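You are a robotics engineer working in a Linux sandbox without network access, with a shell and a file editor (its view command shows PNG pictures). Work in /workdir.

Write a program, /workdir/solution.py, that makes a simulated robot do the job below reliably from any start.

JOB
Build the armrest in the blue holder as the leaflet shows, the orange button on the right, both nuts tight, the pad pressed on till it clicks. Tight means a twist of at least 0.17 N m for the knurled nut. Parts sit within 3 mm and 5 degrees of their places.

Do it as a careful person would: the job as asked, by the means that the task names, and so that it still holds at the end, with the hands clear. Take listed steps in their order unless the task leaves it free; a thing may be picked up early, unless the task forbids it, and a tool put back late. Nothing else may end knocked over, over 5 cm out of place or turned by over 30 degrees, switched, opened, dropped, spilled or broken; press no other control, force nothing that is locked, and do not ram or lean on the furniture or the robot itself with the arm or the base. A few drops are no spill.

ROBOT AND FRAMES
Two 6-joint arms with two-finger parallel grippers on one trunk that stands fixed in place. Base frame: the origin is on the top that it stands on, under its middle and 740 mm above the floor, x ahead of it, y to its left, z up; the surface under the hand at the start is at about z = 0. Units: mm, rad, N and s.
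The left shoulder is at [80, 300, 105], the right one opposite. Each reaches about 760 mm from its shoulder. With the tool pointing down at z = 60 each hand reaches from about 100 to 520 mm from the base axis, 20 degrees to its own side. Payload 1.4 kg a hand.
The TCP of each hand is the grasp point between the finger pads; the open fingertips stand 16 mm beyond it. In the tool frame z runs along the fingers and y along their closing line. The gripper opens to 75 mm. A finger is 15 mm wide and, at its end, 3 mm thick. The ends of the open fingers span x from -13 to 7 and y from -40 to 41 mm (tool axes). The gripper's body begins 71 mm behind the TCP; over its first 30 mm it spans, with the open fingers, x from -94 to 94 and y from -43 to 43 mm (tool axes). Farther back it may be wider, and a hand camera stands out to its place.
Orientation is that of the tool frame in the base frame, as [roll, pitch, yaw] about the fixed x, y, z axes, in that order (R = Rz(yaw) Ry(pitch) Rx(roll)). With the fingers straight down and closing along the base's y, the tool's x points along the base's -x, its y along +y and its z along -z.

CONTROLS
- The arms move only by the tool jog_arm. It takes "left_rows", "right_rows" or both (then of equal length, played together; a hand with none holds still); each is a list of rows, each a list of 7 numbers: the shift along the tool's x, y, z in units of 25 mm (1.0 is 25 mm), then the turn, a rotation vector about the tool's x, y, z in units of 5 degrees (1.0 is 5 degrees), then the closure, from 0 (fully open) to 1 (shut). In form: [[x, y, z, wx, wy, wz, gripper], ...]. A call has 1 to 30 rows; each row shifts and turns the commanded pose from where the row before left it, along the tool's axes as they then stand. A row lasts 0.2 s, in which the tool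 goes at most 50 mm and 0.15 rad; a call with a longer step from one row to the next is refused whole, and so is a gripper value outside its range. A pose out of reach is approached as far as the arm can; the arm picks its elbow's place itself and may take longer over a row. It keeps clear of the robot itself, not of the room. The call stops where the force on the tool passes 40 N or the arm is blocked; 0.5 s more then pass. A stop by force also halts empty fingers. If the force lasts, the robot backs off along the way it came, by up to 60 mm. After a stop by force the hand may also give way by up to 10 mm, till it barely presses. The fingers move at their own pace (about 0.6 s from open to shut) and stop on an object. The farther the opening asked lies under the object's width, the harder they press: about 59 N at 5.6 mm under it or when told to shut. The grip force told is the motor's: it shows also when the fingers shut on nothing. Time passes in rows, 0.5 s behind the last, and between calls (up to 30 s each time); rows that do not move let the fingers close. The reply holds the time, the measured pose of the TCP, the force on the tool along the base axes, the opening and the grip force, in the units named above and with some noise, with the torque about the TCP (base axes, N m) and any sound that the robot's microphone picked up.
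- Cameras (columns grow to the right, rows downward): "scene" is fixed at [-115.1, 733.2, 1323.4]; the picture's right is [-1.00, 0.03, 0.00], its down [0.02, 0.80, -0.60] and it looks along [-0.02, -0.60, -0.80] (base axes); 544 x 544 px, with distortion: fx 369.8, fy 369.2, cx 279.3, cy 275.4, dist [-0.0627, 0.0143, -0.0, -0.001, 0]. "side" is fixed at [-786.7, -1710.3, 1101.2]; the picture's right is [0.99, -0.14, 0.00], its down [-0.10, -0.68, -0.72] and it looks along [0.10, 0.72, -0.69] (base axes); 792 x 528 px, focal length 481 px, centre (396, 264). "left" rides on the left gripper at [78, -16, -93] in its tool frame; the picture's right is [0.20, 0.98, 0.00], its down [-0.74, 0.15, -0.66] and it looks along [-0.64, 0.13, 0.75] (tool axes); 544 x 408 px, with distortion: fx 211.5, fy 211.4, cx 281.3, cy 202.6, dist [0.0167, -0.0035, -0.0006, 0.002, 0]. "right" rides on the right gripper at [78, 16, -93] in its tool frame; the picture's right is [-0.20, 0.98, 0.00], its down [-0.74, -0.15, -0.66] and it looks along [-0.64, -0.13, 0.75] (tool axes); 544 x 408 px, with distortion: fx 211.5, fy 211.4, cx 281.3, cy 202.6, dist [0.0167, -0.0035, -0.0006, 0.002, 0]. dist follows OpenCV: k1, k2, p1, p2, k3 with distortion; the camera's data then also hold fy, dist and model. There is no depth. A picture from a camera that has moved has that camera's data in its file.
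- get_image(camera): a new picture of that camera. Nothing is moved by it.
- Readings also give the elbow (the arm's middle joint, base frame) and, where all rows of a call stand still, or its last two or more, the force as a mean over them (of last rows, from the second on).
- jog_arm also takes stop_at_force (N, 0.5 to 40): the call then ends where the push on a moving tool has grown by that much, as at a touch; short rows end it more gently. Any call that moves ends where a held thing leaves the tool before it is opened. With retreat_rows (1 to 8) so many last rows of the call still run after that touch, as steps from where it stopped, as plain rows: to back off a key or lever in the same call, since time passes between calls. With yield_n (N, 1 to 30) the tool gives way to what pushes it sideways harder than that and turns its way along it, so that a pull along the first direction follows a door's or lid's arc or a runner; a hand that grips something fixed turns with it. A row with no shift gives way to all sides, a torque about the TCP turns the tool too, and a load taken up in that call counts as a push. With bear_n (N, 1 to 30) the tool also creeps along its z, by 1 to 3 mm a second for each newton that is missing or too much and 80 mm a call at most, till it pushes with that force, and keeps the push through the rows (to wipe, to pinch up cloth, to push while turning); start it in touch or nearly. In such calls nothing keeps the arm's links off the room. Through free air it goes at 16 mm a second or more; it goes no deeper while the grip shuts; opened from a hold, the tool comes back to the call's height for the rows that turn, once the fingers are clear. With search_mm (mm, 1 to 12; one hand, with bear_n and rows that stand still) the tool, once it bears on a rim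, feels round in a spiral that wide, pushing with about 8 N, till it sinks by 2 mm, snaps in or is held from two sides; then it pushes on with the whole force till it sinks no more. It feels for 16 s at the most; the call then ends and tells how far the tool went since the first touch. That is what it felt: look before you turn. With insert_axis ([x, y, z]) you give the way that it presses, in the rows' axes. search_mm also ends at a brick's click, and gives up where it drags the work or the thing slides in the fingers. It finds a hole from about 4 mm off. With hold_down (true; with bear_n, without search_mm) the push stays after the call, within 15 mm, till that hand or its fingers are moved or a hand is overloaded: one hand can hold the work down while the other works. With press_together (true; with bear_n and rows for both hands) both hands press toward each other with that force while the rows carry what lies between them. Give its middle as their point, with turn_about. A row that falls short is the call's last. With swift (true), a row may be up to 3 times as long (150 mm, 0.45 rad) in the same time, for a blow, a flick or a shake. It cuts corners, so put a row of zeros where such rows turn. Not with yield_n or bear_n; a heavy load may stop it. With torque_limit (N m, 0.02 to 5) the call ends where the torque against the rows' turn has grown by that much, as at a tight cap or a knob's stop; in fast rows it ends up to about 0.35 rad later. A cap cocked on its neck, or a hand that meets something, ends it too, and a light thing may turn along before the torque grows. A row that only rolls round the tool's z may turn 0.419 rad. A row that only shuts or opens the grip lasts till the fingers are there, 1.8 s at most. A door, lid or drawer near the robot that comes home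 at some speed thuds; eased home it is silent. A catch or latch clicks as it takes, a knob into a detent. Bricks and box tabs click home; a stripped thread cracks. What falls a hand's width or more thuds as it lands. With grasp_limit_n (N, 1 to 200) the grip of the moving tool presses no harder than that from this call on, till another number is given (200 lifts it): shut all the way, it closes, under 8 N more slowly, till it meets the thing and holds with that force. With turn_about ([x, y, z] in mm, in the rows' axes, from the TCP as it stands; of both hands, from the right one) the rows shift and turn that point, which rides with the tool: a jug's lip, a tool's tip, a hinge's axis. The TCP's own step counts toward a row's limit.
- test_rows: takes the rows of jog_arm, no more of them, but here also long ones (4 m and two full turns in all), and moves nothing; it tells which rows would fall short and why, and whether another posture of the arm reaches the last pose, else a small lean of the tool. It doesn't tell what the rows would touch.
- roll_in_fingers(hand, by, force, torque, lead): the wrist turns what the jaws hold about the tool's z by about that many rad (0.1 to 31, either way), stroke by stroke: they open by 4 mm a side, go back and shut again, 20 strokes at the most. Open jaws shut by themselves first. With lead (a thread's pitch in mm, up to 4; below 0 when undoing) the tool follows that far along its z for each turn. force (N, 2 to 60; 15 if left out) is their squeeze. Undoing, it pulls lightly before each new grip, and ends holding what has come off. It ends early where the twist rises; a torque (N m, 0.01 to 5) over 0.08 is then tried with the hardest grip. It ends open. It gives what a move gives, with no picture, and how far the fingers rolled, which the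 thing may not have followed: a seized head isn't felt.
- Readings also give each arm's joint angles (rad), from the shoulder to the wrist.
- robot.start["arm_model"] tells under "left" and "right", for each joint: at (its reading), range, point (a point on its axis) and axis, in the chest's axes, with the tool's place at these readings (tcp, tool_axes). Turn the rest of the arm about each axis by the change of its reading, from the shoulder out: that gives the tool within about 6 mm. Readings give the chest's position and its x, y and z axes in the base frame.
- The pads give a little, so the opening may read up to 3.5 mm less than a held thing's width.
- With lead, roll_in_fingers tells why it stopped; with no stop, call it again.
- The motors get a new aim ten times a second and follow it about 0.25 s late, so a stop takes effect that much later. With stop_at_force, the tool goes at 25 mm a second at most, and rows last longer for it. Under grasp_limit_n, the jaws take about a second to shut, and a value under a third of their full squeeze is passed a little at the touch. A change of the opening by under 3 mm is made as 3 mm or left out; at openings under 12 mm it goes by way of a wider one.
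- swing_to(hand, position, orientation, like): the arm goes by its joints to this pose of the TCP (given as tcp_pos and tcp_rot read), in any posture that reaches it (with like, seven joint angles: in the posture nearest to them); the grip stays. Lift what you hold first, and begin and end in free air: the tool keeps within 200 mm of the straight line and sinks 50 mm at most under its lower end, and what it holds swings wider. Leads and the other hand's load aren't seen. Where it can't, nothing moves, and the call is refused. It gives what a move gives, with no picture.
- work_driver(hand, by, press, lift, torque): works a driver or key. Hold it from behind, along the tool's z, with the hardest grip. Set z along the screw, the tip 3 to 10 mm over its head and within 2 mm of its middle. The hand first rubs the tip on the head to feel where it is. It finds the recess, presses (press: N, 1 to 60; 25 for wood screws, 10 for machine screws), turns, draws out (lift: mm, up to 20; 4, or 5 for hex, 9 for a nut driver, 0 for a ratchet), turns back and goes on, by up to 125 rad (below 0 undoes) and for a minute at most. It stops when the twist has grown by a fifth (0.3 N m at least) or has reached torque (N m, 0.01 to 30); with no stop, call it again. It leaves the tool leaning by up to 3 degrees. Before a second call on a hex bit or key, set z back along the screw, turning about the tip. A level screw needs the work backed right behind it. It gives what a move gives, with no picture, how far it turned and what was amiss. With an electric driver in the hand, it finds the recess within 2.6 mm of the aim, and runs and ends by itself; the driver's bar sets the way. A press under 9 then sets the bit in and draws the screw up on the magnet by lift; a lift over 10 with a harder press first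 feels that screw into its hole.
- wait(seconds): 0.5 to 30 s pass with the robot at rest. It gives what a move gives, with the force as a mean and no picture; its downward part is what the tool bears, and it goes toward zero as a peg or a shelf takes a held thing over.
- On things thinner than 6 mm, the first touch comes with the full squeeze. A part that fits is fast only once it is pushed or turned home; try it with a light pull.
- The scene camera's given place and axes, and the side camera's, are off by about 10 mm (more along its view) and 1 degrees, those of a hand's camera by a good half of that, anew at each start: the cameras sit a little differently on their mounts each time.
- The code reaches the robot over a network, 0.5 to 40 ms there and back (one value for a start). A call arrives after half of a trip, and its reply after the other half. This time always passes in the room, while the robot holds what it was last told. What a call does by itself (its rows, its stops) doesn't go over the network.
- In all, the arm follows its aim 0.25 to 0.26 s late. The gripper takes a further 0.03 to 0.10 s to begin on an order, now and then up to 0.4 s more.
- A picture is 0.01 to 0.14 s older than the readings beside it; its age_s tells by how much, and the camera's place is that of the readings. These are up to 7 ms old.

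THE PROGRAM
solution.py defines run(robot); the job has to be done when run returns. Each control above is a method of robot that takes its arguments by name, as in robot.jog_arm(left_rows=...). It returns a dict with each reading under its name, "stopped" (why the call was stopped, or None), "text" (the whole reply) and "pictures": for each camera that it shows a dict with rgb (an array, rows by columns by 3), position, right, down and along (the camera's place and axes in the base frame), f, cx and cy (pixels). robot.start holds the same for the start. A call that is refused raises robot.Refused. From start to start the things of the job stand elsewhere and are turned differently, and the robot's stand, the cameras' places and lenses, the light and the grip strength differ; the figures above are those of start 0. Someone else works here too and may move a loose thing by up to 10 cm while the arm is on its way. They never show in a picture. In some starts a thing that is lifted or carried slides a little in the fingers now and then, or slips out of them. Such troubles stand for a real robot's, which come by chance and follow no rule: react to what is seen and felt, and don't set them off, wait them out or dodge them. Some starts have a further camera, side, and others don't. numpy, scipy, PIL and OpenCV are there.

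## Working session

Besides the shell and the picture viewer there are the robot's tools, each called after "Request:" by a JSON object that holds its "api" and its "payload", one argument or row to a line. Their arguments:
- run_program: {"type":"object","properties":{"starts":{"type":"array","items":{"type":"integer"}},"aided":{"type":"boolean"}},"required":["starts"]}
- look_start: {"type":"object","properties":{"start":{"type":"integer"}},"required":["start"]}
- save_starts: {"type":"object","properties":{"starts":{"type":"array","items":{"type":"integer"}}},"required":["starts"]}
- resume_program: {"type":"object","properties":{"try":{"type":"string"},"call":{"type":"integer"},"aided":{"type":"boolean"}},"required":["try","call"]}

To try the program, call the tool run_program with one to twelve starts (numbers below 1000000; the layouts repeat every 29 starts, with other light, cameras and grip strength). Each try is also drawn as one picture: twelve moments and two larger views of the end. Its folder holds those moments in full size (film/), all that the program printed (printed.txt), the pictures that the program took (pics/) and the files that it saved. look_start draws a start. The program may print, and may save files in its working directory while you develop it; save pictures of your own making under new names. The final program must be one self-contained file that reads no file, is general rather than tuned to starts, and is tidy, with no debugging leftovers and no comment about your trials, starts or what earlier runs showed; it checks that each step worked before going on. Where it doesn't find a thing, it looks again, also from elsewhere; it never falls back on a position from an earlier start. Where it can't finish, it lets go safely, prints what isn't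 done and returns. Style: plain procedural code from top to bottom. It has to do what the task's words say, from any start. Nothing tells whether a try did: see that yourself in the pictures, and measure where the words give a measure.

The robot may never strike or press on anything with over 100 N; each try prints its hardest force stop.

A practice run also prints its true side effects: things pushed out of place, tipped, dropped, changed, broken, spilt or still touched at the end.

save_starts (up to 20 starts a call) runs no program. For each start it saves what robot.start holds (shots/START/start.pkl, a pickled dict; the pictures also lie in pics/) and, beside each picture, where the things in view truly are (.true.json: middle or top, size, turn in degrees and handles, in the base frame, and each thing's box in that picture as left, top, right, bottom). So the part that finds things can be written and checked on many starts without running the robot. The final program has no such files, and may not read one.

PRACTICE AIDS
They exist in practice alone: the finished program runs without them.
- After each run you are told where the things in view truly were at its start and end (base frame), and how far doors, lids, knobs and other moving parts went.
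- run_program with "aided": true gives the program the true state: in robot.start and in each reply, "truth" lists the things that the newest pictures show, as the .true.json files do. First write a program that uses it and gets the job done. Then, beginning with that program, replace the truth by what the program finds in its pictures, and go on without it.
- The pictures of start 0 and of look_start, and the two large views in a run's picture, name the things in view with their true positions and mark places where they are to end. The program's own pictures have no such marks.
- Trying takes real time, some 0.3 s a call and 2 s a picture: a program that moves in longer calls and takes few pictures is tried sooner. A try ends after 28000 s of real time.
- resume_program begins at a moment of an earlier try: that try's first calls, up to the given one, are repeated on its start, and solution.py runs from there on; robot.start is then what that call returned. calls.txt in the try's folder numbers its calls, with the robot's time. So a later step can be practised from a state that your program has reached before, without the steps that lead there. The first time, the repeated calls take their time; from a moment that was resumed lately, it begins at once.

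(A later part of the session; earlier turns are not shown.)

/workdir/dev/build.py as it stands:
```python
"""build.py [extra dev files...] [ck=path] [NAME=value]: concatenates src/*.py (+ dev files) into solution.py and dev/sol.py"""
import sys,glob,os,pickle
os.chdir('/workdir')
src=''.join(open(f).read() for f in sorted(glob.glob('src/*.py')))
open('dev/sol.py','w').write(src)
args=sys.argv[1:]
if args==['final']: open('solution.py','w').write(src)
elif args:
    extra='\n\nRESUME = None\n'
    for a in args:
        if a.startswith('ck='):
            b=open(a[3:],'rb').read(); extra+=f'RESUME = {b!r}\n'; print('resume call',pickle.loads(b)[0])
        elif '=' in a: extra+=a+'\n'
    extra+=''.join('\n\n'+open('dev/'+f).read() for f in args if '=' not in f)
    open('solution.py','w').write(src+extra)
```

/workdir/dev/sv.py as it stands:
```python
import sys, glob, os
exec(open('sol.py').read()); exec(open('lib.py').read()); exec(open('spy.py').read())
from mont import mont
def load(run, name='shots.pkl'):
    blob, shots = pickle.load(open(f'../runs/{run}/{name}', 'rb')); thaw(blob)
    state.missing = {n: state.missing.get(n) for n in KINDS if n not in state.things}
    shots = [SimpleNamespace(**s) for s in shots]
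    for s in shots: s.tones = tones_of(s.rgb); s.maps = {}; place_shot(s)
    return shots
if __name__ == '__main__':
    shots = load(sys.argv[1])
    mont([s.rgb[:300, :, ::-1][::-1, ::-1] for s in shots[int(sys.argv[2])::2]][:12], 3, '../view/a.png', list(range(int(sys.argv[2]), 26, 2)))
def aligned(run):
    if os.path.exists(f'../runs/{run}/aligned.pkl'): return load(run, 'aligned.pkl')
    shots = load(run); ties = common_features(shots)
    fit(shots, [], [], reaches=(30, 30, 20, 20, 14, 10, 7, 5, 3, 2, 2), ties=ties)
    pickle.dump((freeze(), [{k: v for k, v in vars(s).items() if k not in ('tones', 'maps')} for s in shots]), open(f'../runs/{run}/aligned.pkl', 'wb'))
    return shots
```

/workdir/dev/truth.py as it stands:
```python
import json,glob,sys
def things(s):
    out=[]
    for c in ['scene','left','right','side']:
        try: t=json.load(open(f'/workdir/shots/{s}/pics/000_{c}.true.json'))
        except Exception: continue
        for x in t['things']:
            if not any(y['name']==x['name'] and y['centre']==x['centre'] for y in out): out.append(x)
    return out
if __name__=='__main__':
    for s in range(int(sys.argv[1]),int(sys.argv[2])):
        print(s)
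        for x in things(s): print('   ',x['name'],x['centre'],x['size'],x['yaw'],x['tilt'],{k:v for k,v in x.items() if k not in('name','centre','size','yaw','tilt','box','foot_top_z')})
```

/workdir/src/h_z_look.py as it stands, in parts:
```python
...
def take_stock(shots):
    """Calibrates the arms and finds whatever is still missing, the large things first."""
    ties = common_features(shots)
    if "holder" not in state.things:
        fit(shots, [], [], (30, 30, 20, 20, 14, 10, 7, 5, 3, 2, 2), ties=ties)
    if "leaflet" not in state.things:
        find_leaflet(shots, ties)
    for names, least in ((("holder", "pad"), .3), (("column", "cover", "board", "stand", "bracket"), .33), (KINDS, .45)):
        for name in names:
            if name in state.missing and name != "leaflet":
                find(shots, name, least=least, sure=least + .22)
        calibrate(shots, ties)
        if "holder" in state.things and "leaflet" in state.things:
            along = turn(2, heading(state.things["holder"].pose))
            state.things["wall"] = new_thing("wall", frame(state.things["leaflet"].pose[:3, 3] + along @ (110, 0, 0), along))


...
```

```bash
cd /workdir; sed -i 's/(KINDS, .45)):/(KINDS, .4)):/; s/find(shots, name, least=least, sure=least + .22)/find(shots, name, least=least, sure=least + .25)/' src/h_z_look.py; python dev/build.py; cd dev; echo "import resource; print(resource.getrusage(resource.RUSAGE_SELF).ru_maxrss//1024,'MB')" >> t.py; (Q=1 OPENBLAS_NUM_THREADS=1 python t.py 028_start13 028_start24 028_start0 & Q=1 OPENBLAS_NUM_THREADS=1 python t.py 028_start17 028_start26 028_start4; wait)
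```

```text
028_start17 40s scale 0.9977  lea 0.49 d5; hol 0.68; pad 0.82; col 0.70; cov 0.62; but 0.65; sle 0.70; boa 0.63 d3; sta 0.66; bra 0.74; fir 0.70; sec 0.73; spr 0.53;
028_start13 47s scale 0.9970  lea 0.60 d5; hol 0.74; pad 0.90; col 0.77 t86; cov 0.80; but 0.74; sle 0.78; boa 0.77; sta 0.67; bra 0.74; fir 0.61; sec 0.78 LOOSE t36; spr 0.63;
028_start26 44s scale 0.9999  lea 0.36 d5; hol 0.72; pad 0.88; col 0.76; cov 0.81; but 0.76; sle 0.72; boa 0.73; sta 0.70; bra 0.73; fir 0.81 d48; sec 0.80; spr 0.59;
028_start24 41s scale 0.9984  lea 0.48 d5; hol 0.67; pad 0.85; col 0.69; cov 0.73; but 0.58 t79; sle 0.62; boa 0.65; sta 0.62; bra 0.71; fir 0.73; sec 0.78; spr 0.57;
028_start4 45s scale 0.9980  lea 0.56 d4; hol 0.71; pad 0.91; col 0.77; cov 0.80; but 0.71; sle 0.75; boa 0.64; sta 0.68; bra 0.71; fir 0.76; sec 0.57 d6; spr 0.51;
534 MB
028_start0 43s scale 0.9979  lea 0.58 d3; hol 0.75; pad 0.91; col 0.79; cov 0.82; but 0.71; sle 0.83; boa 0.75; sta 0.70; bra 0.68; fir 0.86; sec 0.76; spr 0.68;
546 MB
```

```bash
cd /workdir; python dev/build.py lib.py spy.py x_job.py; cat > dev/mon.sh <<'E'
while true; do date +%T; ps -eo rss,pcpu,nlwp,cmd --sort=-rss | head -6 | cut -c1-110; sleep 60; done > /workdir/view/mon.txt
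E
nohup bash dev/mon.sh >/dev/null 2>&1 &
```

```text
(no output)
```

Request:
{"api": "run_program", "payload": {
  "starts": [116,120,129]
}}

```text
start 116: the program ran to its end; ended at 1774 s after 998 calls; force stops 0; side effects: none; picture: runs/030_start116/film.png
truly, at the start (base frame, mm): arm bracket middle [119.0, 5.0, 83.0], turned 143.0 degrees; guide sleeve middle [244.0, 309.0, 20.0], turned -43.0 degrees; arm column middle [459.0, 91.0, 68.0], turned 111.0 degrees; height button middle [197.0, -182.0, 19.0], turned 134.0 degrees; button spring middle [463.0, -51.0, 6.0], turned -73.0 degrees; head cover middle [330.0, -275.0, 13.0], turned -97.0 degrees; knurled nut middle [79.0, -160.0, 6.0], turned -83.0 degrees; knurled nut middle [168.0, -373.0, 6.0], turned 104.0 degrees; arm pad middle [432.0, -257.0, 16.0], turned -85.0 degrees; column stand middle [366.0, 300.0, 16.0], turned -90.0 degrees; fittings board middle [256.0, -230.0, 6.0], turned -90.0 degrees; leaflet middle [612.0, -284.0, 133.0], turned -92.0 degrees
truly, at the end (base frame, mm): arm bracket middle [335.0, 0.0, 95.0], turned -90.0 degrees; guide sleeve middle [276.0, -1.0, 80.0], turned -89.0 degrees; arm column middle [276.0, 0.0, 168.0], turned -90.0 degrees; height button middle [277.0, -48.0, 197.0], turned 136.0 degrees; head cover middle [277.0, 0.0, 211.0], turned 91.0 degrees; knurled nut middle [79.0, -160.0, 6.0], turned -83.0 degrees; knurled nut middle [277.0, -75.0, 235.0], turned 79.0 degrees; arm pad middle [432.0, -257.0, 16.0], turned -85.0 degrees; fittings board middle [256.0, -230.0, 6.0], turned -90.0 degrees
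0.11
  first nut  206  | [ 159 -373    6] y153 t0 c0.65 s0.72 m0.47
  first nut  207  | [ 159 -374    6] y33 t0 c0.50 s0.55 m0.27 | [ 157 -376    8] y144 t32L c0.42 s0.44 m0.16 | [ 163 -375   11] y67 t90 c0.42 s0.25 m0.09
  inspect first nut right 3 [ 158.68 -373.63    5.7 ] 0 False [  0.55 534.58]
move first nut right 5.9 21.8 [284.75 175.39   0.  ] [ 0.31  0.   -0.95]
  pick first nut [  0.83 120.71] [-0.65  0.21  0.01 -0.    0.    0.01] 932
  pick first nut [  0.85 139.24] [-1.09  0.27  0.02 -0.    0.    0.03] 934
  width 21.4 [-0.81 -0.68 -0.03 -0.    0.    0.  ]
  in hand [  0.71 111.77] [ 0.13 -0.61  1.51  0.44  0.55  0.14] 938
  in hand [  0.68 107.78] [-2.87 -0.2   1.87  0.06 -8.22  0.84] 942
  on table [-0.18  1.06  3.96  0.    0.    0.  ]
  first nut  213  | [285 176   6] y131 t0 c0.63 s0.65 m0.41 | [286 176   7] y-38 t31L c0.58 s0.45 m0.22 | [286 177  11] y-23 t90 c0.52 s0.27 m0.12
  inspect first nut left 3 [285.35 175.74   6.11] 0 False [  0.65 574.83]
move first nut left 4.0 21.8 None [-0.67  0.   -0.74]
  pick first nut [  0.92 103.44] [-0.13 -0.74  0.08  0.01  0.   -0.04] 960
  pick first nut [  0.85 116.72] [ 0.57 -1.45  0.22  0.03  0.   -0.08] 962
  width 21.6 [-0.23  0.33 -2.07 -0.01  0.   -0.  ]
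  in hand [ 0.94 82.53] [-1.41 -0.01 -0.81  0.15 -0.38 -0.14] 969
== checkpoint first nut_held call 969 t 1753.3 cpu 213
  guide first nut [ -0.6  -0.5 -16.2  -1.6   0.7  -0.8] [[0.84, 0.83], [0.6, 0.85]] 975
  guide first nut [-0.1  2.2 -4.6 -2.4  0.1 -1.2] [[0.85, 0.81], [0.83, 0.88]] 978
  guide first nut [-1.4  1.4 -8.3 -1.6 -0.  -3.5] [[0.85, 0.84], [0.83, 0.85]] 981
  guide first nut [-1.2  0.6 -5.9 -0.9  0.1 -4.1] [[0.83, 0.81], [0.82, 0.87]] 984
  guide first nut [-0.5  1.5 -6.4 -0.5 -0.4 -4.7] [[0.87, 0.82], [0.81, 0.88]] 987
  guide first nut [-1.1  1.1 -6.5 -0.6 -0.3 -4.4] [[0.87, 0.84], [0.85, 0.88]] 990
  guide first nut [-0.2  0.5  0.  -0.7 -0.6 -4.5] [[0.74, 0.85], [0.98, 0.88]] 993
  seated first nut [-0.1  -0.72 -2.41] [  0.84 191.79]
== checkpoint first nut_loose call 998 t 1773.8 cpu 214
Traceback (most recent call last):
  File "solution.py", line 2064, in run
    if KINDS[step.name] == "nut": tighten(state.things[step.name])
                                  ~~~~~~~^^^^^^^^^^^^^^^^^^^^^^^^^
  File "solution.py", line 1739, in tighten
    plan = plan_strokes(nut)
  File "solution.py", line 1723, in plan_strokes
    raise Trouble("no hand can turn the nut")
<run_path>.Trouble: no hand can turn the nut
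calls 998 cpu 214 MB 916

start 120: the program ran to its end; ended at 1927 s after 1048 calls; force stops 0; side effects: none; picture: runs/030_start120/film.png
truly, at the start (base frame, mm): arm bracket middle [195.0, 69.0, 83.0], turned -157.0 degrees; guide sleeve middle [221.0, 286.0, 20.0], turned -147.0 degrees; arm column middle [568.0, 52.0, 68.0], turned 59.0 degrees; button spring middle [432.0, -86.0, 6.0], turned -20.0 degrees; head cover middle [349.0, -266.0, 13.0], turned 87.0 degrees; knurled nut middle [373.0, -139.0, 6.0], turned -45.0 degrees; knurled nut middle [259.0, -371.0, 11.0], turned 15.0 degrees; arm pad middle [437.0, -283.0, 16.0], turned 90.0 degrees; fittings board middle [242.0, -261.0, 6.0], turned -85.0 degrees; leaflet middle [615.0, -390.0, 133.0], turned -90.0 degrees; column stand middle [475.0, 100.0, 16.0], turned -53.0 degrees
truly, at the end (base frame, mm): arm bracket middle [84.0, 9.0, 23.0], turned 22.0 degrees; guide sleeve middle [221.0, 286.0, 20.0], turned -147.0 degrees; arm column middle [568.0, 52.0, 68.0], turned 59.0 degrees; height button middle [112.0, -159.0, 19.0], turned 128.0 degrees; button spring middle [432.0, -86.0, 6.0], turned -20.0 degrees; head cover middle [349.0, -266.0, 13.0], turned 87.0 degrees; knurled nut middle [373.0, -139.0, 6.0], turned -45.0 degrees; knurled nut middle [259.0, -371.0, 11.0], turned 15.0 degrees; arm pad middle [437.0, -283.0, 16.0], turned 90.0 degrees; fittings board middle [242.0, -261.0, 6.0], turned -85.0 degrees
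35 m0.10
Trying again: the bracket is nowhere to be seen.
  bracket    223  | [96 10 24] y-88 t90 c0.23 s0.39 m0.08 | [ 39 123  25] y92 t90 c0.26 s0.28 m0.06 | [12 30 82] y152 t0 c0.28 s0.20 m0.06
  bracket    242  | [401 570  82] y-1 t0 c0.29 s0.29 m0.08 | [420 566  61] y-10 t90 c0.31 s0.31 m0.08 | [323 566  61] y1 t90 c0.31 s0.31 m0.08
  bracket    262  | [613 563  61] y-16 t90 c0.37 s0.22 m0.07 | [ 58 702  82] y177 t0 c0.24 s0.28 m0.07 | [ 52 710  83] y-2 t0 c0.24 s0.26 m0.06
Trying again: the bracket is nowhere to be seen.
  bracket    267  | [43 10 83] y-90 t0 c0.21 s0.24 m0.05 | [  0 -14  25] y-158 t90 c0.22 s0.23 m0.04 | [117  34  25] y180 t90 c0.22 s0.24 m0.04
  bracket    285  | [103 632  25] y180 t90 c0.39 s0.38 m0.12 | [100 632  25] y-0 t90 c0.39 s0.25 m0.08 | [124 609  25] y89 t90 c0.39 s0.25 m0.08
  bracket    302  | [141 633  25] y-1 t90 c0.29 s0.35 m0.08 | [150 633  25] y179 t90 c0.29 s0.34 m0.08 | [149 610  25] y87 t90 c0.31 s0.28 m0.07
Trying again: the bracket is nowhere to be seen.
  bracket    307  | [ 35 126  24] y91 t90 c0.29 s0.27 m0.07 | [116 -15  25] y-179 t90 c0.21 s0.33 m0.06 | [136  11  25] y-89 t90 c0.24 s0.25 m0.05
  bracket    318  | [96 10 25] y-89 t90 c0.39 s0.71 m0.24 | [ 99 575  82] y-1 t0 c0.33 s0.29 m0.10 | [96 11 25] y91 t90 c0.39 s0.27 m0.09
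  bracket    320  | [-14 -22  25] y-68 t90 c0.30 s0.36 m0.09 | [-80 100  36] y23 t89L c0.23 s0.38 m0.08 | [-78 104  25] y-154 t90 c0.23 s0.27 m0.05
  bracket    322  | [94  8 25] y-88 t90 c0.57 s0.72 m0.35 | [94  9 25] y92 t90 c0.57 s0.43 m0.21 | [43 34 83] y-90 t0 c0.20 s0.19 m0.04
  bracket    325  | [-29 -18  25] y-89 t90 c0.26 s0.35 m0.08 | [233  33  25] y1 t90 c0.24 s0.31 m0.06 | [139  10  25] y-89 t90 c0.31 s0.23 m0.06
  bracket    330  | [ 5 24 83] y4 t0 c0.28 s0.21 m0.06 | [117  18  25] y-178 t90 c0.27 s0.25 m0.06 | [ 1 34 25] y-172 t90 c0.28 s0.19 m0.05
  bracket    343  | [360 574  82] y-1 t0 c0.27 s0.23 m0.06 | [597 608  13] y86 t89L c0.31 s0.24 m0.06 | [452 572  82] y-1 t0 c0.27 s0.22 m0.06
  bracket    362  | [284 609  24] y89 t90 c0.35 s0.30 m0.09 | [308 572  82] y-1 t0 c0.36 s0.24 m0.09 | [309 571  82] y178 t0 c0.36 s0.23 m0.08
Trying again: the bracket is nowhere to be seen.
Traceback (most recent call last):
  File "solution.py", line 2062, in run
    fit_part(step)
    ~~~~~~~~^^^^^^
  File "solution.py", line 1891, in fit_part
    raise Trouble(f"the {step.name} could not be fitted")
<run_path>.Trouble: the bracket could not be fitted
calls 1048 cpu 362 MB 1146

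start 129: the program ran to its end; ended at 712 s after 571 calls; force stops 0; side effects: none; picture: runs/030_start129/film.png
truly, at the start (base frame, mm): arm bracket middle [467.0, 136.0, 83.0], turned 167.0 degrees; guide sleeve middle [202.0, 196.0, 20.0], turned -27.0 degrees; arm column middle [564.0, 459.0, 18.0], turned -41.0 degrees; height button middle [395.0, 41.0, 19.0], turned 173.0 degrees; head cover middle [288.0, -124.0, 13.0], turned -99.0 degrees; arm pad middle [423.0, -124.0, 16.0], turned 88.0 degrees; column stand middle [443.0, 355.0, 16.0], turned -63.0 degrees; leaflet middle [591.0, -157.0, 133.0], turned -91.0 degrees; fittings board middle [166.0, -45.0, 6.0], turned -112.0 degrees
truly, at the end (base frame, mm): arm bracket middle [335.0, 100.0, 95.0], turned -90.0 degrees; guide sleeve middle [277.0, 100.0, 80.0], turned 90.0 degrees; arm column middle [244.0, 262.0, 68.0], turned -97.0 degrees; height button middle [395.0, 41.0, 19.0], turned 173.0 degrees; button spring middle [293.0, 214.0, 6.0], turned 134.0 degrees; head cover middle [288.0, -124.0, 13.0], turned -99.0 degrees; arm pad middle [423.0, -124.0, 16.0], turned 88.0 degrees; column stand middle [443.0, 355.0, 16.0], turned -63.0 degrees; fittings board middle [166.0, -45.0, 6.0], turned -112.0 degrees
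 [0.88, 0.0]] 487
  guide column [ -1.4   0.2 -71.9  -0.1   0.1   0.2] [[0.92, 0.53], [0.87, 0.0]] 490
  guide column [ -0.8   0.2 -72.4  -1.2   0.9  -0.1] [[0.92, 0.54], [0.89, 0.0]] 493
  guide column [ -1.2  -0.3 -72.6  -0.3   0.1  -0. ] [[0.92, 0.54], [0.88, 0.0]] 496
  guide column [ -1.1   0.2 -72.5  -1.    0.5   0.3] [[0.92, 0.53], [0.89, 0.0]] 499
  guide column [ -1.4   0.1 -72.2  -1.2   0.6   0.3] [[0.92, 0.54], [0.9, 0.0]] 502
  guide column [ -1.5   0.  -72.   -1.3   0.6   0.3] [[0.91, 0.54], [0.88, 0.0]] 505
  guide column [ -1.5   0.1 -72.   -1.3   0.6   0.3] [[0.92, 0.54], [0.89, 0.0]] 508
  guide column [ -1.5   0.4 -71.6   0.2  -0.    0. ] [[0.91, 0.54], [0.9, 0.0]] 511
  guide column [ -2.1   0.4 -81.3  -1.    0.8   0.5] [[0.93, 0.55], [0.69, 0.0]] 515
  guide column [  0.    2.1 -79.8  -0.5   0.4   0.5] [[0.93, 0.53], [0.88, 0.0]] 518
  guide column [  0.2   2.  -79.9  -0.5   0.4   0.4] [[0.92, 0.54], [0.86, 0.0]] 521
  guide column [  0.3   1.9 -80.   -0.5   0.4   0.5] [[0.92, 0.54], [0.84, 0.0]] 524
  guide column [ -1.1   0.  -81.7  -1.    0.7   0.4] [[0.92, 0.54], [0.68, 0.0]] 527
  guide column [ -1.6   0.4 -71.9  -0.1   0.1   0.2] [[0.91, 0.54], [0.89, 0.0]] 530
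  guide column [ -1.5   0.3 -72.   -0.9   0.7   0.2] [[0.92, 0.55], [0.87, 0.0]] 533
  guide column [ -1.8  -0.1 -72.3  -1.6   0.8   0.3] [[0.9, 0.54], [0.87, 0.0]] 536
  guide column [ -0.5  -1.1 -73.2   0.3  -0.   -0.1] [[0.91, 0.53], [0.86, 0.0]] 539
  guide column [ -0.7  -1.2 -73.8  -1.2   0.8   0.1] [[0.92, 0.54], [0.88, 0.0]] 542
  guide column [ -1.5   0.1 -72.   -1.2   0.7   0.2] [[0.91, 0.54], [0.87, 0.0]] 545
  guide column [ -1.6   0.  -71.9  -1.5   0.7   0. ] [[0.9, 0.54], [0.88, 0.0]] 548
  guide column [ -1.8   0.8 -71.1   0.8  -0.1   0.3] [[0.92, 0.53], [0.86, 0.0]] 551
  guide column [ -2.1   0.2 -72.2  -1.8   1.2   0.6] [[0.91, 0.54], [0.87, 0.0]] 554
  guide column [ -3.   -1.5 -73.7  -0.1   0.4   0.7] [[0.9, 0.53], [0.84, 0.0]] 557
Trying again: the column does not go onto the bracket.
  in hand [  0.75 590.68] [-5.5  -0.4  -1.39  0.04  0.97 -0.24] 559
  in hand [  0.74 590.21] [-0.12 -0.36  0.1   0.09 -0.05 -0.2 ] 563
  on table [ 0.44 -2.2  -0.3  -0.01  0.   -0.01]
Traceback (most recent call last):
  File "solution.py", line 2062, in run
    fit_part(step)
    ~~~~~~~~^^^^^^
  File "solution.py", line 1891, in fit_part
    raise Trouble(f"the {step.name} could not be fitted")
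<run_path>.Trouble: the column could not be fitted
calls 571 cpu 106 MB 917
```

```bash
cd /workdir; tail -14 view/mon.txt; grep -v "^  guide\|^  pick\|^  width" runs/030_start116/printed.txt | cut -c1-150 | head -120
```

```text
00:12:38
  RSS %CPU NLWP CMD
23752  0.2   49 /process_api --firecracker-init --addr 0.0.0.0:2024 --max-ws-buffer-size 32768 --block-local-c
 4120  0.0    1 bash dev/mon.sh
 3964  0.0    1 ps -eo rss,pcpu,nlwp,cmd --sort=-rss
 3688  0.0    1 bash /dev/fd/3
00:13:38
  RSS %CPU NLWP CMD
13840  0.2   49 /process_api --firecracker-init --addr 0.0.0.0:2024 --max-ws-buffer-size 32768 --block-local-c
 4120  0.0    1 bash dev/mon.sh
 3948  0.0    1 ps -eo rss,pcpu,nlwp,cmd --sort=-rss
 3688  0.0    1 bash /dev/fd/3
lea 0.39; hol 0.71; pad 0.88; col 0.72; cov 0.76; boa 0.73; sta 0.66; bra 0.73; but 0.72; sle 0.73; fir 0.82; sec 0.82; spr 0.67; MISSING []
== checkpoint survey call 75 t 149.4 cpu 57
  bracket    59  | [120   4  83] y-128 t0 c0.37 s0.62 m0.22 | [117   1  83] y52 t0 c0.37 s0.35 m0.13 | [187   7  25] y-128 t90 c0.31 s0.27 m0.07
  inspect bracket left 3 [119.88   4.16  83.23] 0 False [   0.61 1803.38]
move bracket left 3.8 6 [264.78  93.72  25.  ] [-0.91  0.   -0.41]
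  in hand [  0.87 248.76] [ 0.34  0.08 -0.5   0.07  0.16  0.07] 90
  in hand [  0.91 249.17] [ 1.01 -0.2  -0.09 -0.43 -1.46  0.03] 93
   SHORT 94 out of reach, approached as far as the arm can: row 2 (row 2: the arm would meet the robot's body; short by 4.0 mm and 0.035 rad)
Trying again: the left hand met something.
  in hand [  0.89 249.25] [ 0.48 -0.02 -0.15 -0.06 -0.16  0.02] 96
  in hand [  0.78 254.91] [1.02 0.81 0.26 0.5  1.69 0.22] 100
  on table [-1.06  2.66 -0.32  0.01  0.01  0.  ]
  bracket    63  | [239 158  83] y-147 t0 c0.56 s0.51 m0.28 | [237 157  83] y33 t0 c0.56 s0.26 m0.15 | [259 166  61] y39 t90 c0.42 s0.24 m0.09
  inspect bracket left 3 [238.5  158.25  82.87] 0 False [   0.51 2093.57]
move bracket left 3.2 6 [258.34 239.24   0.  ] [-0.67  0.   -0.74]
  in hand [  0.84 441.83] [-0.59 -0.08 -1.07  0.15 -0.08  0.09] 119
  in hand [  0.79 435.89] [ 0.03 -0.03 -0.27 -0.02 -0.03 -0.03] 121
  on table [-0.35  2.02 -0.28  0.01  0.   -0.  ]
  bracket    66  | [259 180  83] y-93 t0 c0.44 s0.55 m0.24 | [259 174  83] y87 t0 c0.44 s0.35 m0.16 | [255 195  62] y-123 t90 c0.45 s0.23 m0.09
  inspect bracket left 3 [259.43 179.8   83.09] 0 False [   0.55 2188.89]
move bracket left 3.2 6 [383.55 431.84   0.  ] [-0.67  0.   -0.74]
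  in hand [  0.81 445.91] [-1.    0.03 -0.42 -0.   -0.12  0.02] 140
  in hand [  0.81 445.98] [-0.04  0.07 -0.16  0.03  0.05  0.06] 142
  on table [-0.06  0.92  0.64 -0.   -0.    0.  ]
  inspect bracket left 3 [438.   406.28  82.23] 0 False [   0.65 1997.79]
move bracket left 3.2 6 [293.27 151.     0.  ] [-0.81  0.   -0.59]
  in hand [  0.88 285.56] [-0.46  0.09 -0.62 -0.1   0.    0.08] 162
  in hand [  0.81 285.53] [-0.05  0.22 -0.22 -0.01  0.13  0.08] 165
  on table [ 0.98  0.08  0.47 -0.   -0.    0.  ]
  inspect bracket left 3 [237.26 131.42  82.84] 0 False [   0.66 2124.9 ]
move bracket right 3.2 6 [280.6  100.57   0.  ] [-0.87  0.   -0.5 ]
  in hand [  0.82 259.82] [ 1.13 -0.38  0.44 -0.09 -1.29 -0.28] 190
  in hand [  0.84 259.79] [-0.14 -0.07 -0.06  0.13  0.04  0.08] 192
  on table [-2.64 -2.37  2.   -0.01  0.01  0.01]
  bracket    73  | [265 164  82] y110 t0 c0.55 s0.50 m0.28 | [263 168  83] y-71 t0 c0.55 s0.34 m0.19 | [284 126  62] y2 t90 c0.49 s0.22 m0.09
  inspect bracket left 3 [264.51 163.98  82.48] 0 False [   0.5  2137.88]
move bracket left 3.5 6 None [-0.87  0.   -0.5 ]
  in hand [  0.86 577.35] [-1.23  0.02  0.56  0.05  0.14  0.01] 213
== checkpoint bracket_held call 213 t 395.6 cpu 76
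  seated bracket [ 0.78 -0.29  0.03] [   0.81 1119.61]
== checkpoint bracket call 245 t 420.8 cpu 77
  inspect sleeve left 3 [251.72 307.37  20.96] 0 False [   0.61 1283.41]
move sleeve left 4.6 54 None [-0.67  0.   -0.74]
  in hand [  0.87 356.63] [ 0.59 -0.17 -1.94  1.04  1.12  0.92] 260
== checkpoint sleeve_held call 260 t 446.7 cpu 78
  seated sleeve [ 0.28 -0.08  0.03] [  0.85 264.52]
== checkpoint sleeve call 298 t 473.3 cpu 79
  column     82  | [462  85  67] y110 t0 c0.49 s0.57 m0.28 | [462  85  67] y110 t0 c0.47 s0.56 m0.26 | [462  85  67] y-70 t1 c0.49 s0.52 m0.26
  inspect column left 3 [462.03  85.41  66.9 ] 0 False [   0.57 2805.85]
  holes [0.7  0.08]
move column left 3.5 40 [328.55 137.38   0.  ] [-0.74  0.   -0.67]
  in hand [  0.69 667.51] [-0.56 -1.48  0.36  0.95 -0.54 -0.46] 316
  in hand [  0.77 667.93] [ 0.23 -0.26 -0.24  0.15  0.03 -0.04] 318
  on table [-3.26  2.47 -1.53  0.01  0.01 -0.  ]
  column     85  | [335 133  68] y-176 t0 c0.47 s0.48 m0.23 | [335 133  68] y3 t0 c0.47 s0.45 m0.21 | [333  91  18] y178 t86 c0.38 s0.27 m0.09
  column     89  | [334 133  68] y-176 t0 c0.50 s0.68 m0.34 | [334 133  68] y4 t0 c0.50 s0.63 m0.32 | [334 133  68] y-176 t0 c0.44 s0.68 m0.30
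  column     92  | [335 134  68] y-176 t0 c0.45 s0.58 m0.26 | [336 134  68] y-176 t0 c0.44 s0.57 m0.25 | [336 134  68] y4 t0 c0.45 s0.53 m0.24
  inspect column left 3 [335.29 134.05  67.72] 0 False [   0.58 2690.25]
  holes [0.58 0.11]
move column right 3.5 40 None [-0.74  0.   -0.67]
  in hand [  0.73 663.85] [ 1.71 -0.46 -0.52  0.16  0.56 -0.26] 366
== checkpoint column_held call 366 t 606.6 cpu 93
  seated column [ 0.8  -0.27 -0.21] [   0.74 1495.92]
== checkpoint column call 400 t 630.2 cpu 94
  button     97  | [ 191 -184   19] y44 t0 c0.46 s0.61 m0.29 | [ 194 -183   18] y23 t162 c0.43 s0.23 m0.09 | [ 195 -188   22] y-12 t78L c0.41 s0.20 m0
  inspect button right 3 [ 191.31 -183.93   18.87] 0 False [  0.61 779.48]
move button left 3.5 28 None [-0.74  0.   -0.67]
  in hand [  0.85 202.48] [-0.47  0.08 -0.56 -0.13  1.55  0.18] 418
== checkpoint button_held call 418 t 670.6 cpu 98
  seated button [ 0.38 -0.26 -0.12] [  0.88 265.72]
== checkpoint button call 440 t 690.9 cpu 100
  spring     101  | [460 -58   6] y-0 t0 c0.68 s0.46 m0.31 | [460 -58   5] y6 t90 c0.66 s0.42 m0.23
  spring     107  | [461 -60   6] y-27 t0 c0.62 s0.44 m0.27 | [324  59   5] y150 t0L c0.45 s0.48 m0.22 | [461 -60   5] y35 t90 c0.63 s0.34 m0.18
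  spring     117  | [462 -59   6] y126 t0 c0.64 s0.56 m0.36 | [464 -58   5] y124 t90 c0.60 s0.53 m0.27 | [ 16 184   6] y57 t0 c0.48 s0.40 m0.19
  spring     118  | [461 -60   6] y95 t0 c0.67 s0.43 m0.29 | [463 -61   6] y47 t90 c0.65 s0.35 m0.19
  spring     124  | [460 -59   6] y4 t0 c0.56 s0.42 m0.23 | [333  58   5] y-163 t0L c0.34 s0.60 m0.20 | [460 -58   5] y165 t90 c0.58 s0.38 m0.19
  spring     135  | [461 -59   6] y130 t0 c0.64 s0.54 m0.34 | [461 -59   5] y97 t90 c0.61 s0.47 m0.24
  spring     136  | [461 -61   6] y-15 t0 c0.64 s0.41 m0.26 | [461 -61   6] y-11 t0 c0.63 s0.41 m0.26 | [460 -58   5] y-119 t90 c0.63 s0.27 m0.14
Trying again: the spring cannot be made out.
  spring     143  | [462 -57   6] y42 t0 c0.64 s0.45 m0.29 | [462 -58   5] y-145 t90 c0.62 s0.38 m0.20 | [310 -49   8] y51 t1L c0.34 s0.23 m0.08
  spring     156  | [462 -60   6] y-157 t0 c0.59 s0.58 m0.35 | [462 -59   5] y-58 t90 c0.62 s0.46 m0.24
  spring     157  | [462 -59   6] y134 t0 c0.66 s0.30 m0.20 | [461 -60   5] y3 t90 c0.62 s0.25 m0.13
  spring     163  | [460 -57   6] y134 t0 c0.60 s0.35 m0.21 | [331  56   5] y-0 t0L c0.36 s0.47 m0.17 | [462 -57   5] y21 t90 c0.57 s0.27 m0.13
  spring     174  | [462 -59   6] y-87 t0 c0.59 s0.55 m0.33 | [462 -58   5] y-38 t90 c0.60 s0.54 m0.28
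  spring     175  | [460 -59   6] y-155 t0 c0.69 s0.53 m0.37 | [460 -60   5] y27 t90 c0.66 s0.39 m0.21
  inspect spring right 3 [460.09 -59.17   5.73] 0 False [  0.53 317.59]
move spring left 3.4 10.8 None [-0.67  0.   -0.74]
Trying again: the spring is not where it was.
  spring     177  | [461 -61   6] y-82 t0 c0.63 s0.41 m0.26 | [462 -59   5] y92 t90 c0.62 s0.34 m0.18
  spring     182  | [461 -58   6] y69 t0 c0.61 s0.41 m0.25 | [460 -59   5] y-19 t90 c0.62 s0.39 m0.20 | [331 -64   7] y118 t0L c0.37 s0.42 m0.15
  spring     193  | [462 -59   6] y-177 t0 c0.62 s0.61 m0.38 | [462 -59   5] y170 t90 c0.61 s0.56 m0.29 | [233 602   5] y-91 t90 c0.37 s0.28 m0.09
  spring     194  | [461 -61   6] y-78 t0 c0.68 s0.52 m0.36 | [462 -60   5] y-54 t90 c0.65 s0.28 m0.15
  inspect spring right 3 [461.13 -60.68   5.7 ] 0 False [  0.52 310.81]
move spring left 3.4 10.8 None [-0.67  0.   -0.74]
  in hand [ 0.89 28.94] [ 0.86  0.13  0.24  0.02 -0.46 -0.03] 826
== checkpoint spring_held call 826 t 1529.2 cpu 194
  seated spring [ 0.   -0.53 -0.07] [  0.62 100.59]
== checkpoint spring call 842 t 1544.2 cpu 195
  cover      196  | [ 330 -372   13] y-98 t0 c0.65 s0.66 m0.43 | [ 316 -377   24] y82 t90 c0.54 s0.10 m0.05
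  inspect cover right 3 [ 330.43 -371.63   13.17] 0 False [   0.66 1260.9 ]
move cover right 4.3 47 None [-0.59  0.   -0.81]
  in hand [  0.85 401.66] [ 0.02 -0.03 -0.02  0.53 -0.05  0.04] 858
== checkpoint cover_held call 858 t 1574.4 cpu 197
  seated cover [ 0.4   0.84 -1.49] [  0.83 693.43]
== checkpoint cover call 890 t 1604.1 cpu 198
  first nut  200  | [ 158 -374    6] y-55 t0 c0.61 s0.39 m0.24 | [ 158 -376    8] y174 t33L c0.54 s0.36 m0.17 | [ 158 -373   11] y110 t90 c0.53 s0.31 
  first nut  203  | [ 159 -373    6] y76 t0 c0.66 s0.67 m0.44 | [ 159 -373    9] y-48 t34L c0.58 s0.54 m0.27 | [ 161 -374   11] y-99 t90 c0.52 s0.46 m
  first nut  204  | [ 158 -374    6] y141 t0 c0.62 s0.40 m0.25 | [ 158 -376    5] y164 t35L c0.57 s0.42 m0.20 | [ 163 -375   11] y-117 t90 c0.54 s0.24
  first nut  206  | [ 159 -373    6] y153 t0 c0.65 s0.72 m0.47
  first nut  207  | [ 159 -374    6] y33 t0 c0.50 s0.55 m0.27 | [ 157 -376    8] y144 t32L c0.42 s0.44 m0.16 | [ 163 -375   11] y67 t90 c0.42 s0.25 m0
  inspect first nut right 3 [ 158.68 -373.63    5.7 ] 0 False [  0.55 534.58]
move first nut right 5.9 21.8 [284.75 175.39   0.  ] [ 0.31  0.   -0.95]
  in hand [  0.71 111.77] [ 0.13 -0.61  1.51  0.44  0.55  0.14] 938
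  in hand [  0.68 107.78] [-2.87 -0.2   1.87  0.06 -8.22  0.84] 942
  on table [-0.18  1.06  3.96  0.    0.    0.  ]
  first nut  213  | [285 176   6] y131 t0 c0.63 s0.65 m0.41 | [286 176   7] y-38 t31L c0.58 s0.45 m0.22 | [286 177  11] y-23 t90 c0.52 s0.27 m0.12
  inspect first nut left 3 [285.35 175.74   6.11] 0 False [  0.65 574.83]
move first nut left 4.0 21.8 None [-0.67  0.   -0.74]
  in hand [ 0.94 82.53] [-1.41 -0.01 -0.81  0.15 -0.38 -0.14] 969
== checkpoint first nut_held call 969 t 1753.3 cpu 213
```

```bash
cd /workdir; pkill -f dev/mon.sh; sort -n -r view/mon.txt | head -3 | cut -c1-100; head -30 runs/030_start120/printed.txt | cut -c1-150; grep -v "^  guide\|^  pick\|^  width\|in hand\|holes\|on table" runs/030_start129/printed.txt | cut -c1-120 | head -50
```

```text
lea 0.52; hol 0.71; pad 0.86; col 0.74; cov 0.77; boa 0.68; sta 0.67; bra 0.68; but 0.69; sle 0.77; fir 0.78; sec 0.62; spr 0.55; MISSING []
== checkpoint survey call 74 t 144.6 cpu 61
  inspect bracket left 3 [208.31  67.83  82.97] 0 False [   0.68 2117.8 ]
move bracket right 4.3 6 None [-0.59  0.   -0.81]
  pick bracket [  0.72 714.3 ] [ 0.19  1.32  0.01  0.09  0.08 -0.2 ] 84
  pick bracket [  0.75 730.04] [ 0.21  1.54 -0.    0.08  0.14 -0.28] 86
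  width 5.8 [-0.12  0.01 -0.35  0.   -0.   -0.  ]
  in hand [  0.77 675.63] [-0.18  0.29  0.87 -0.03  0.11  0.17] 90
== checkpoint bracket_held call 90 t 181.3 cpu 62
   STOP 91 stopped in row 6 (right hand): the held thing left the tool; the commanded pose is now the measured one
Trying again: the right arm was stopped on its way.
Trying again: the bracket has slipped out of the fingers.
  bracket    66  | [117 -10  24] y-178 t90 c0.25 s0.45 m0.09 | [116 -10  25] y1 t90 c0.25 s0.39 m0.08 | [124  51  82] y2 t0 c0.21 s0.24 m0.05
  bracket    83  | [161 573  83] y-1 t0 c0.33 s0.32 m0.11 | [-93 145  25] y-175 t90 c0.27 s0.38 m0.09 | [220 608  25] y88 t90 c0.31 s0.29 m0.07
  bracket    105  | [458 571  82] y-1 t0 c0.30 s0.22 m0.06 | [465 571  82] y-1 t0 c0.28 s0.23 m0.06 | [677 568  54] y102 t89L c0.46 s0.16 m0.06
Trying again: the bracket is nowhere to be seen.
  bracket    108  | [ 24 140  25] y2 t90 c0.32 s0.25 m0.07 | [ 82 142  25] y3 t90 c0.23 s0.25 m0.05 | [106 146  25] y-174 t90 c0.23 s0.23 m0.05
  bracket    124  | [664 564  61] y-9 t90 c0.43 s0.20 m0.07 | [384 608  25] y89 t90 c0.35 s0.25 m0.07 | [276 574  82] y0 t0 c0.31 s0.21 m0.06
  bracket    143  | [ 98 634  25] y-1 t90 c0.30 s0.38 m0.09 | [417 569  61] y38 t90 c0.37 s0.29 m0.09 | [118 573  83] y-0 t0 c0.32 s0.28 m0.09
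Trying again: the bracket is nowhere to be seen.
  bracket    146  | [-11  47  25] y-24 t90 c0.23 s0.13 m0.03 | [-52  48  25] y173 t90 c0.23 s0.07 m0.01
  bracket    160  | [144 631  25] y179 t90 c0.30 s0.41 m0.10 | [180 574  82] y-0 t0 c0.31 s0.29 m0.09 | [669 565  83] y-2 t0 c0.43 s0.21 m0.09
  bracket    179  | [190 577  82] y-1 t0 c0.31 s0.22 m0.07 | [371 612  10] y90 t91L c0.39 s0.21 m0.07 | [177 578  82] y179 t0 c0.31 s0.20 m0.06
Trying again: the bracket is nowhere to be seen.
  bracket    185  | [117 -11  24] y-178 t90 c0.23 s0.41 m0.08 | [117 -11  25] y3 t90 c0.23 s0.30 m0.06 | [ 37 131  25] y86 t90 c0.24 s0.26 m0.05
  bracket    201  | [ 83 645  25] y-1 t90 c0.37 s0.29 m0.09 | [ 16 637  62] y135 t90 c0.36 s0.29 m0.09 | [365 572  82] y-1 t0 c0.33 s0.23 m0.08
  bracket    219  | [145 577  82] y178 t0 c0.35 s0.32 m0.11 | [144 577  82] y-1 t0 c0.35 s0.32 m0.11 | [141 572  61] y-23 t90 c0.34 s0.35 m0.10
Trying again: the bracket is nowhere to be seen.
  bracket    223  | [96 10 24] y-88 t90 c0.23 s0.39 m0.08 | [ 39 123  25] y92 t90 c0.26 s0.28 m0.06 | [12 30 82] y152 t0 c0.28 s0.20 m0.06
  bracket    242  | [401 570  82] y-1 t0 c0.29 s0.29 m0.08 | [420 566  61] y-10 t90 c0.31 s0.31 m0.08 | [323 566  61] y1 t90 c0.31 s0.31 m0.08
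lea 0.56; hol 0.76; pad 0.93; col 0.79 t86; cov 0.78; boa 0.76; sta 0.73; bra 0.78; but 0.72; sle 0.83; fir 0.60; sec 0.
== checkpoint survey call 75 t 151.2 cpu 63
  inspect bracket left 3 [465.41 137.93  82.1 ] 0 False [   0.75 1931.99]
move bracket left 3.2 6 [ 328.43 -306.16    0.  ] [-0.91  0.   -0.41]
  bracket    68  | [ 280 -345   83] y-139 t0 c0.42 s0.66 m0.28 | [ 277 -349   82] y41 t0 c0.42 s0.36 m0.15 | [ 285 -421 
  inspect bracket right 3 [ 280.37 -344.88   83.06] 0 False [   0.66 1899.92]
move bracket right 3.3 6 None [-0.81  0.   -0.59]
== checkpoint bracket_held call 117 t 228.8 cpu 68
  seated bracket [0.72 0.48 0.24] [  0.84 895.43]
== checkpoint bracket call 152 t 254.3 cpu 69
  inspect sleeve left 3 [199.47 197.47  21.03] 0 False [   0.75 1388.4 ]
move sleeve left 3.5 54 [388.93 253.46   0.  ] [-0.1   0.   -0.99]
  inspect sleeve left 3 [388.75 252.95  20.01] 0 False [   0.88 1319.88]
move sleeve left 3.8 54 None [-0.67  0.   -0.74]
== checkpoint sleeve_held call 191 t 316.1 cpu 74
  seated sleeve [-0.06 -0.18 -0.21] [  0.79 552.87]
== checkpoint sleeve call 219 t 338.6 cpu 75
  column     78  | [560 461  17] y-41 t86 c0.55 s0.66 m0.31 | [560 461  17] y139 t86 c0.55 s0.64 m0.30 | [560 461  17] y
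  inspect column left 3 [560.11 460.74  17.42] 86 False [   0.66 2526.86]
move column left 3.3 56 [196.99 247.63  12.96] [-0.95  0.    0.31]
  inspect column left 3 [252.21 282.74  18.67] 85 False [   0.67 2868.33]
move column left 3.2 56 [214.3  269.38  12.96] [-0.98  0.    0.21]
  column     82  | [272 302  18] y-59 t86 c0.55 s0.69 m0.32 | [271 303  18] y-59 t86 c0.53 s0.69 m0.31 | [271 303  18] y
  inspect column left 3 [271.68 302.23  18.07] 86 False [   0.69 2598.14]
move column left 3.2 56 [208.4  343.56  12.96] [-0.98  0.    0.21]
  inspect column left 3 [234.89 283.48  18.02] 86 False [   0.65 2821.03]
move column left 3.2 56 [184.14 395.61  12.96] [-0.98  0.    0.21]
  inspect column left 3 [247.67 377.72  18.17] 86 False [   0.63 2796.11]
move column left 3.2 56 [232.44 259.07  12.96] [-0.98  0.    0.21]
  column     89  | [285 296  19] y-56 t86 c0.58 s0.63 m0.31 | [285 296  19] y124 t86 c0.58 s0.59 m0.29 | [285 296  19] y
  inspect column left 3 [285.39 296.28  18.58] 86 False [   0.63 2682.62]
move column left 3.2 56 [251.9  354.01  12.96] [-0.98  0.    0.21]
  column     93  | [255 290  18] y-178 t86 c0.60 s0.72 m0.37 | [255 290  18] y2 t86 c0.60 s0.68 m0.35 | [255 290  18] y-
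  inspect column left 3 [255.01 289.58  17.98] 86 False [   0.72 2957.92]
move column left 5.1 56 [264.53 284.99   0.  ] [ 0.91  0.   -0.41]
  inspect column left 3 [263.42 281.88  67.59] 0 False [   0.6  3013.58]
move column right 5.2 40 None [-0.81  0.   -0.59]
== checkpoint column_held call 388 t 608.8 cpu 95
Trying again: the column does not go onto the bracket.
Traceback (most recent call last):
  File "solution.py", line 2062, in run
    fit_part(step)
    ~~~~~~~~^^^^^^
  File "solution.py", line 1891, in fit_part
    raise Trouble(f"the {step.name} could not be fitted")
<run_path>.Trouble: the column could not be fitted
calls 571 cpu 106 MB 917
```

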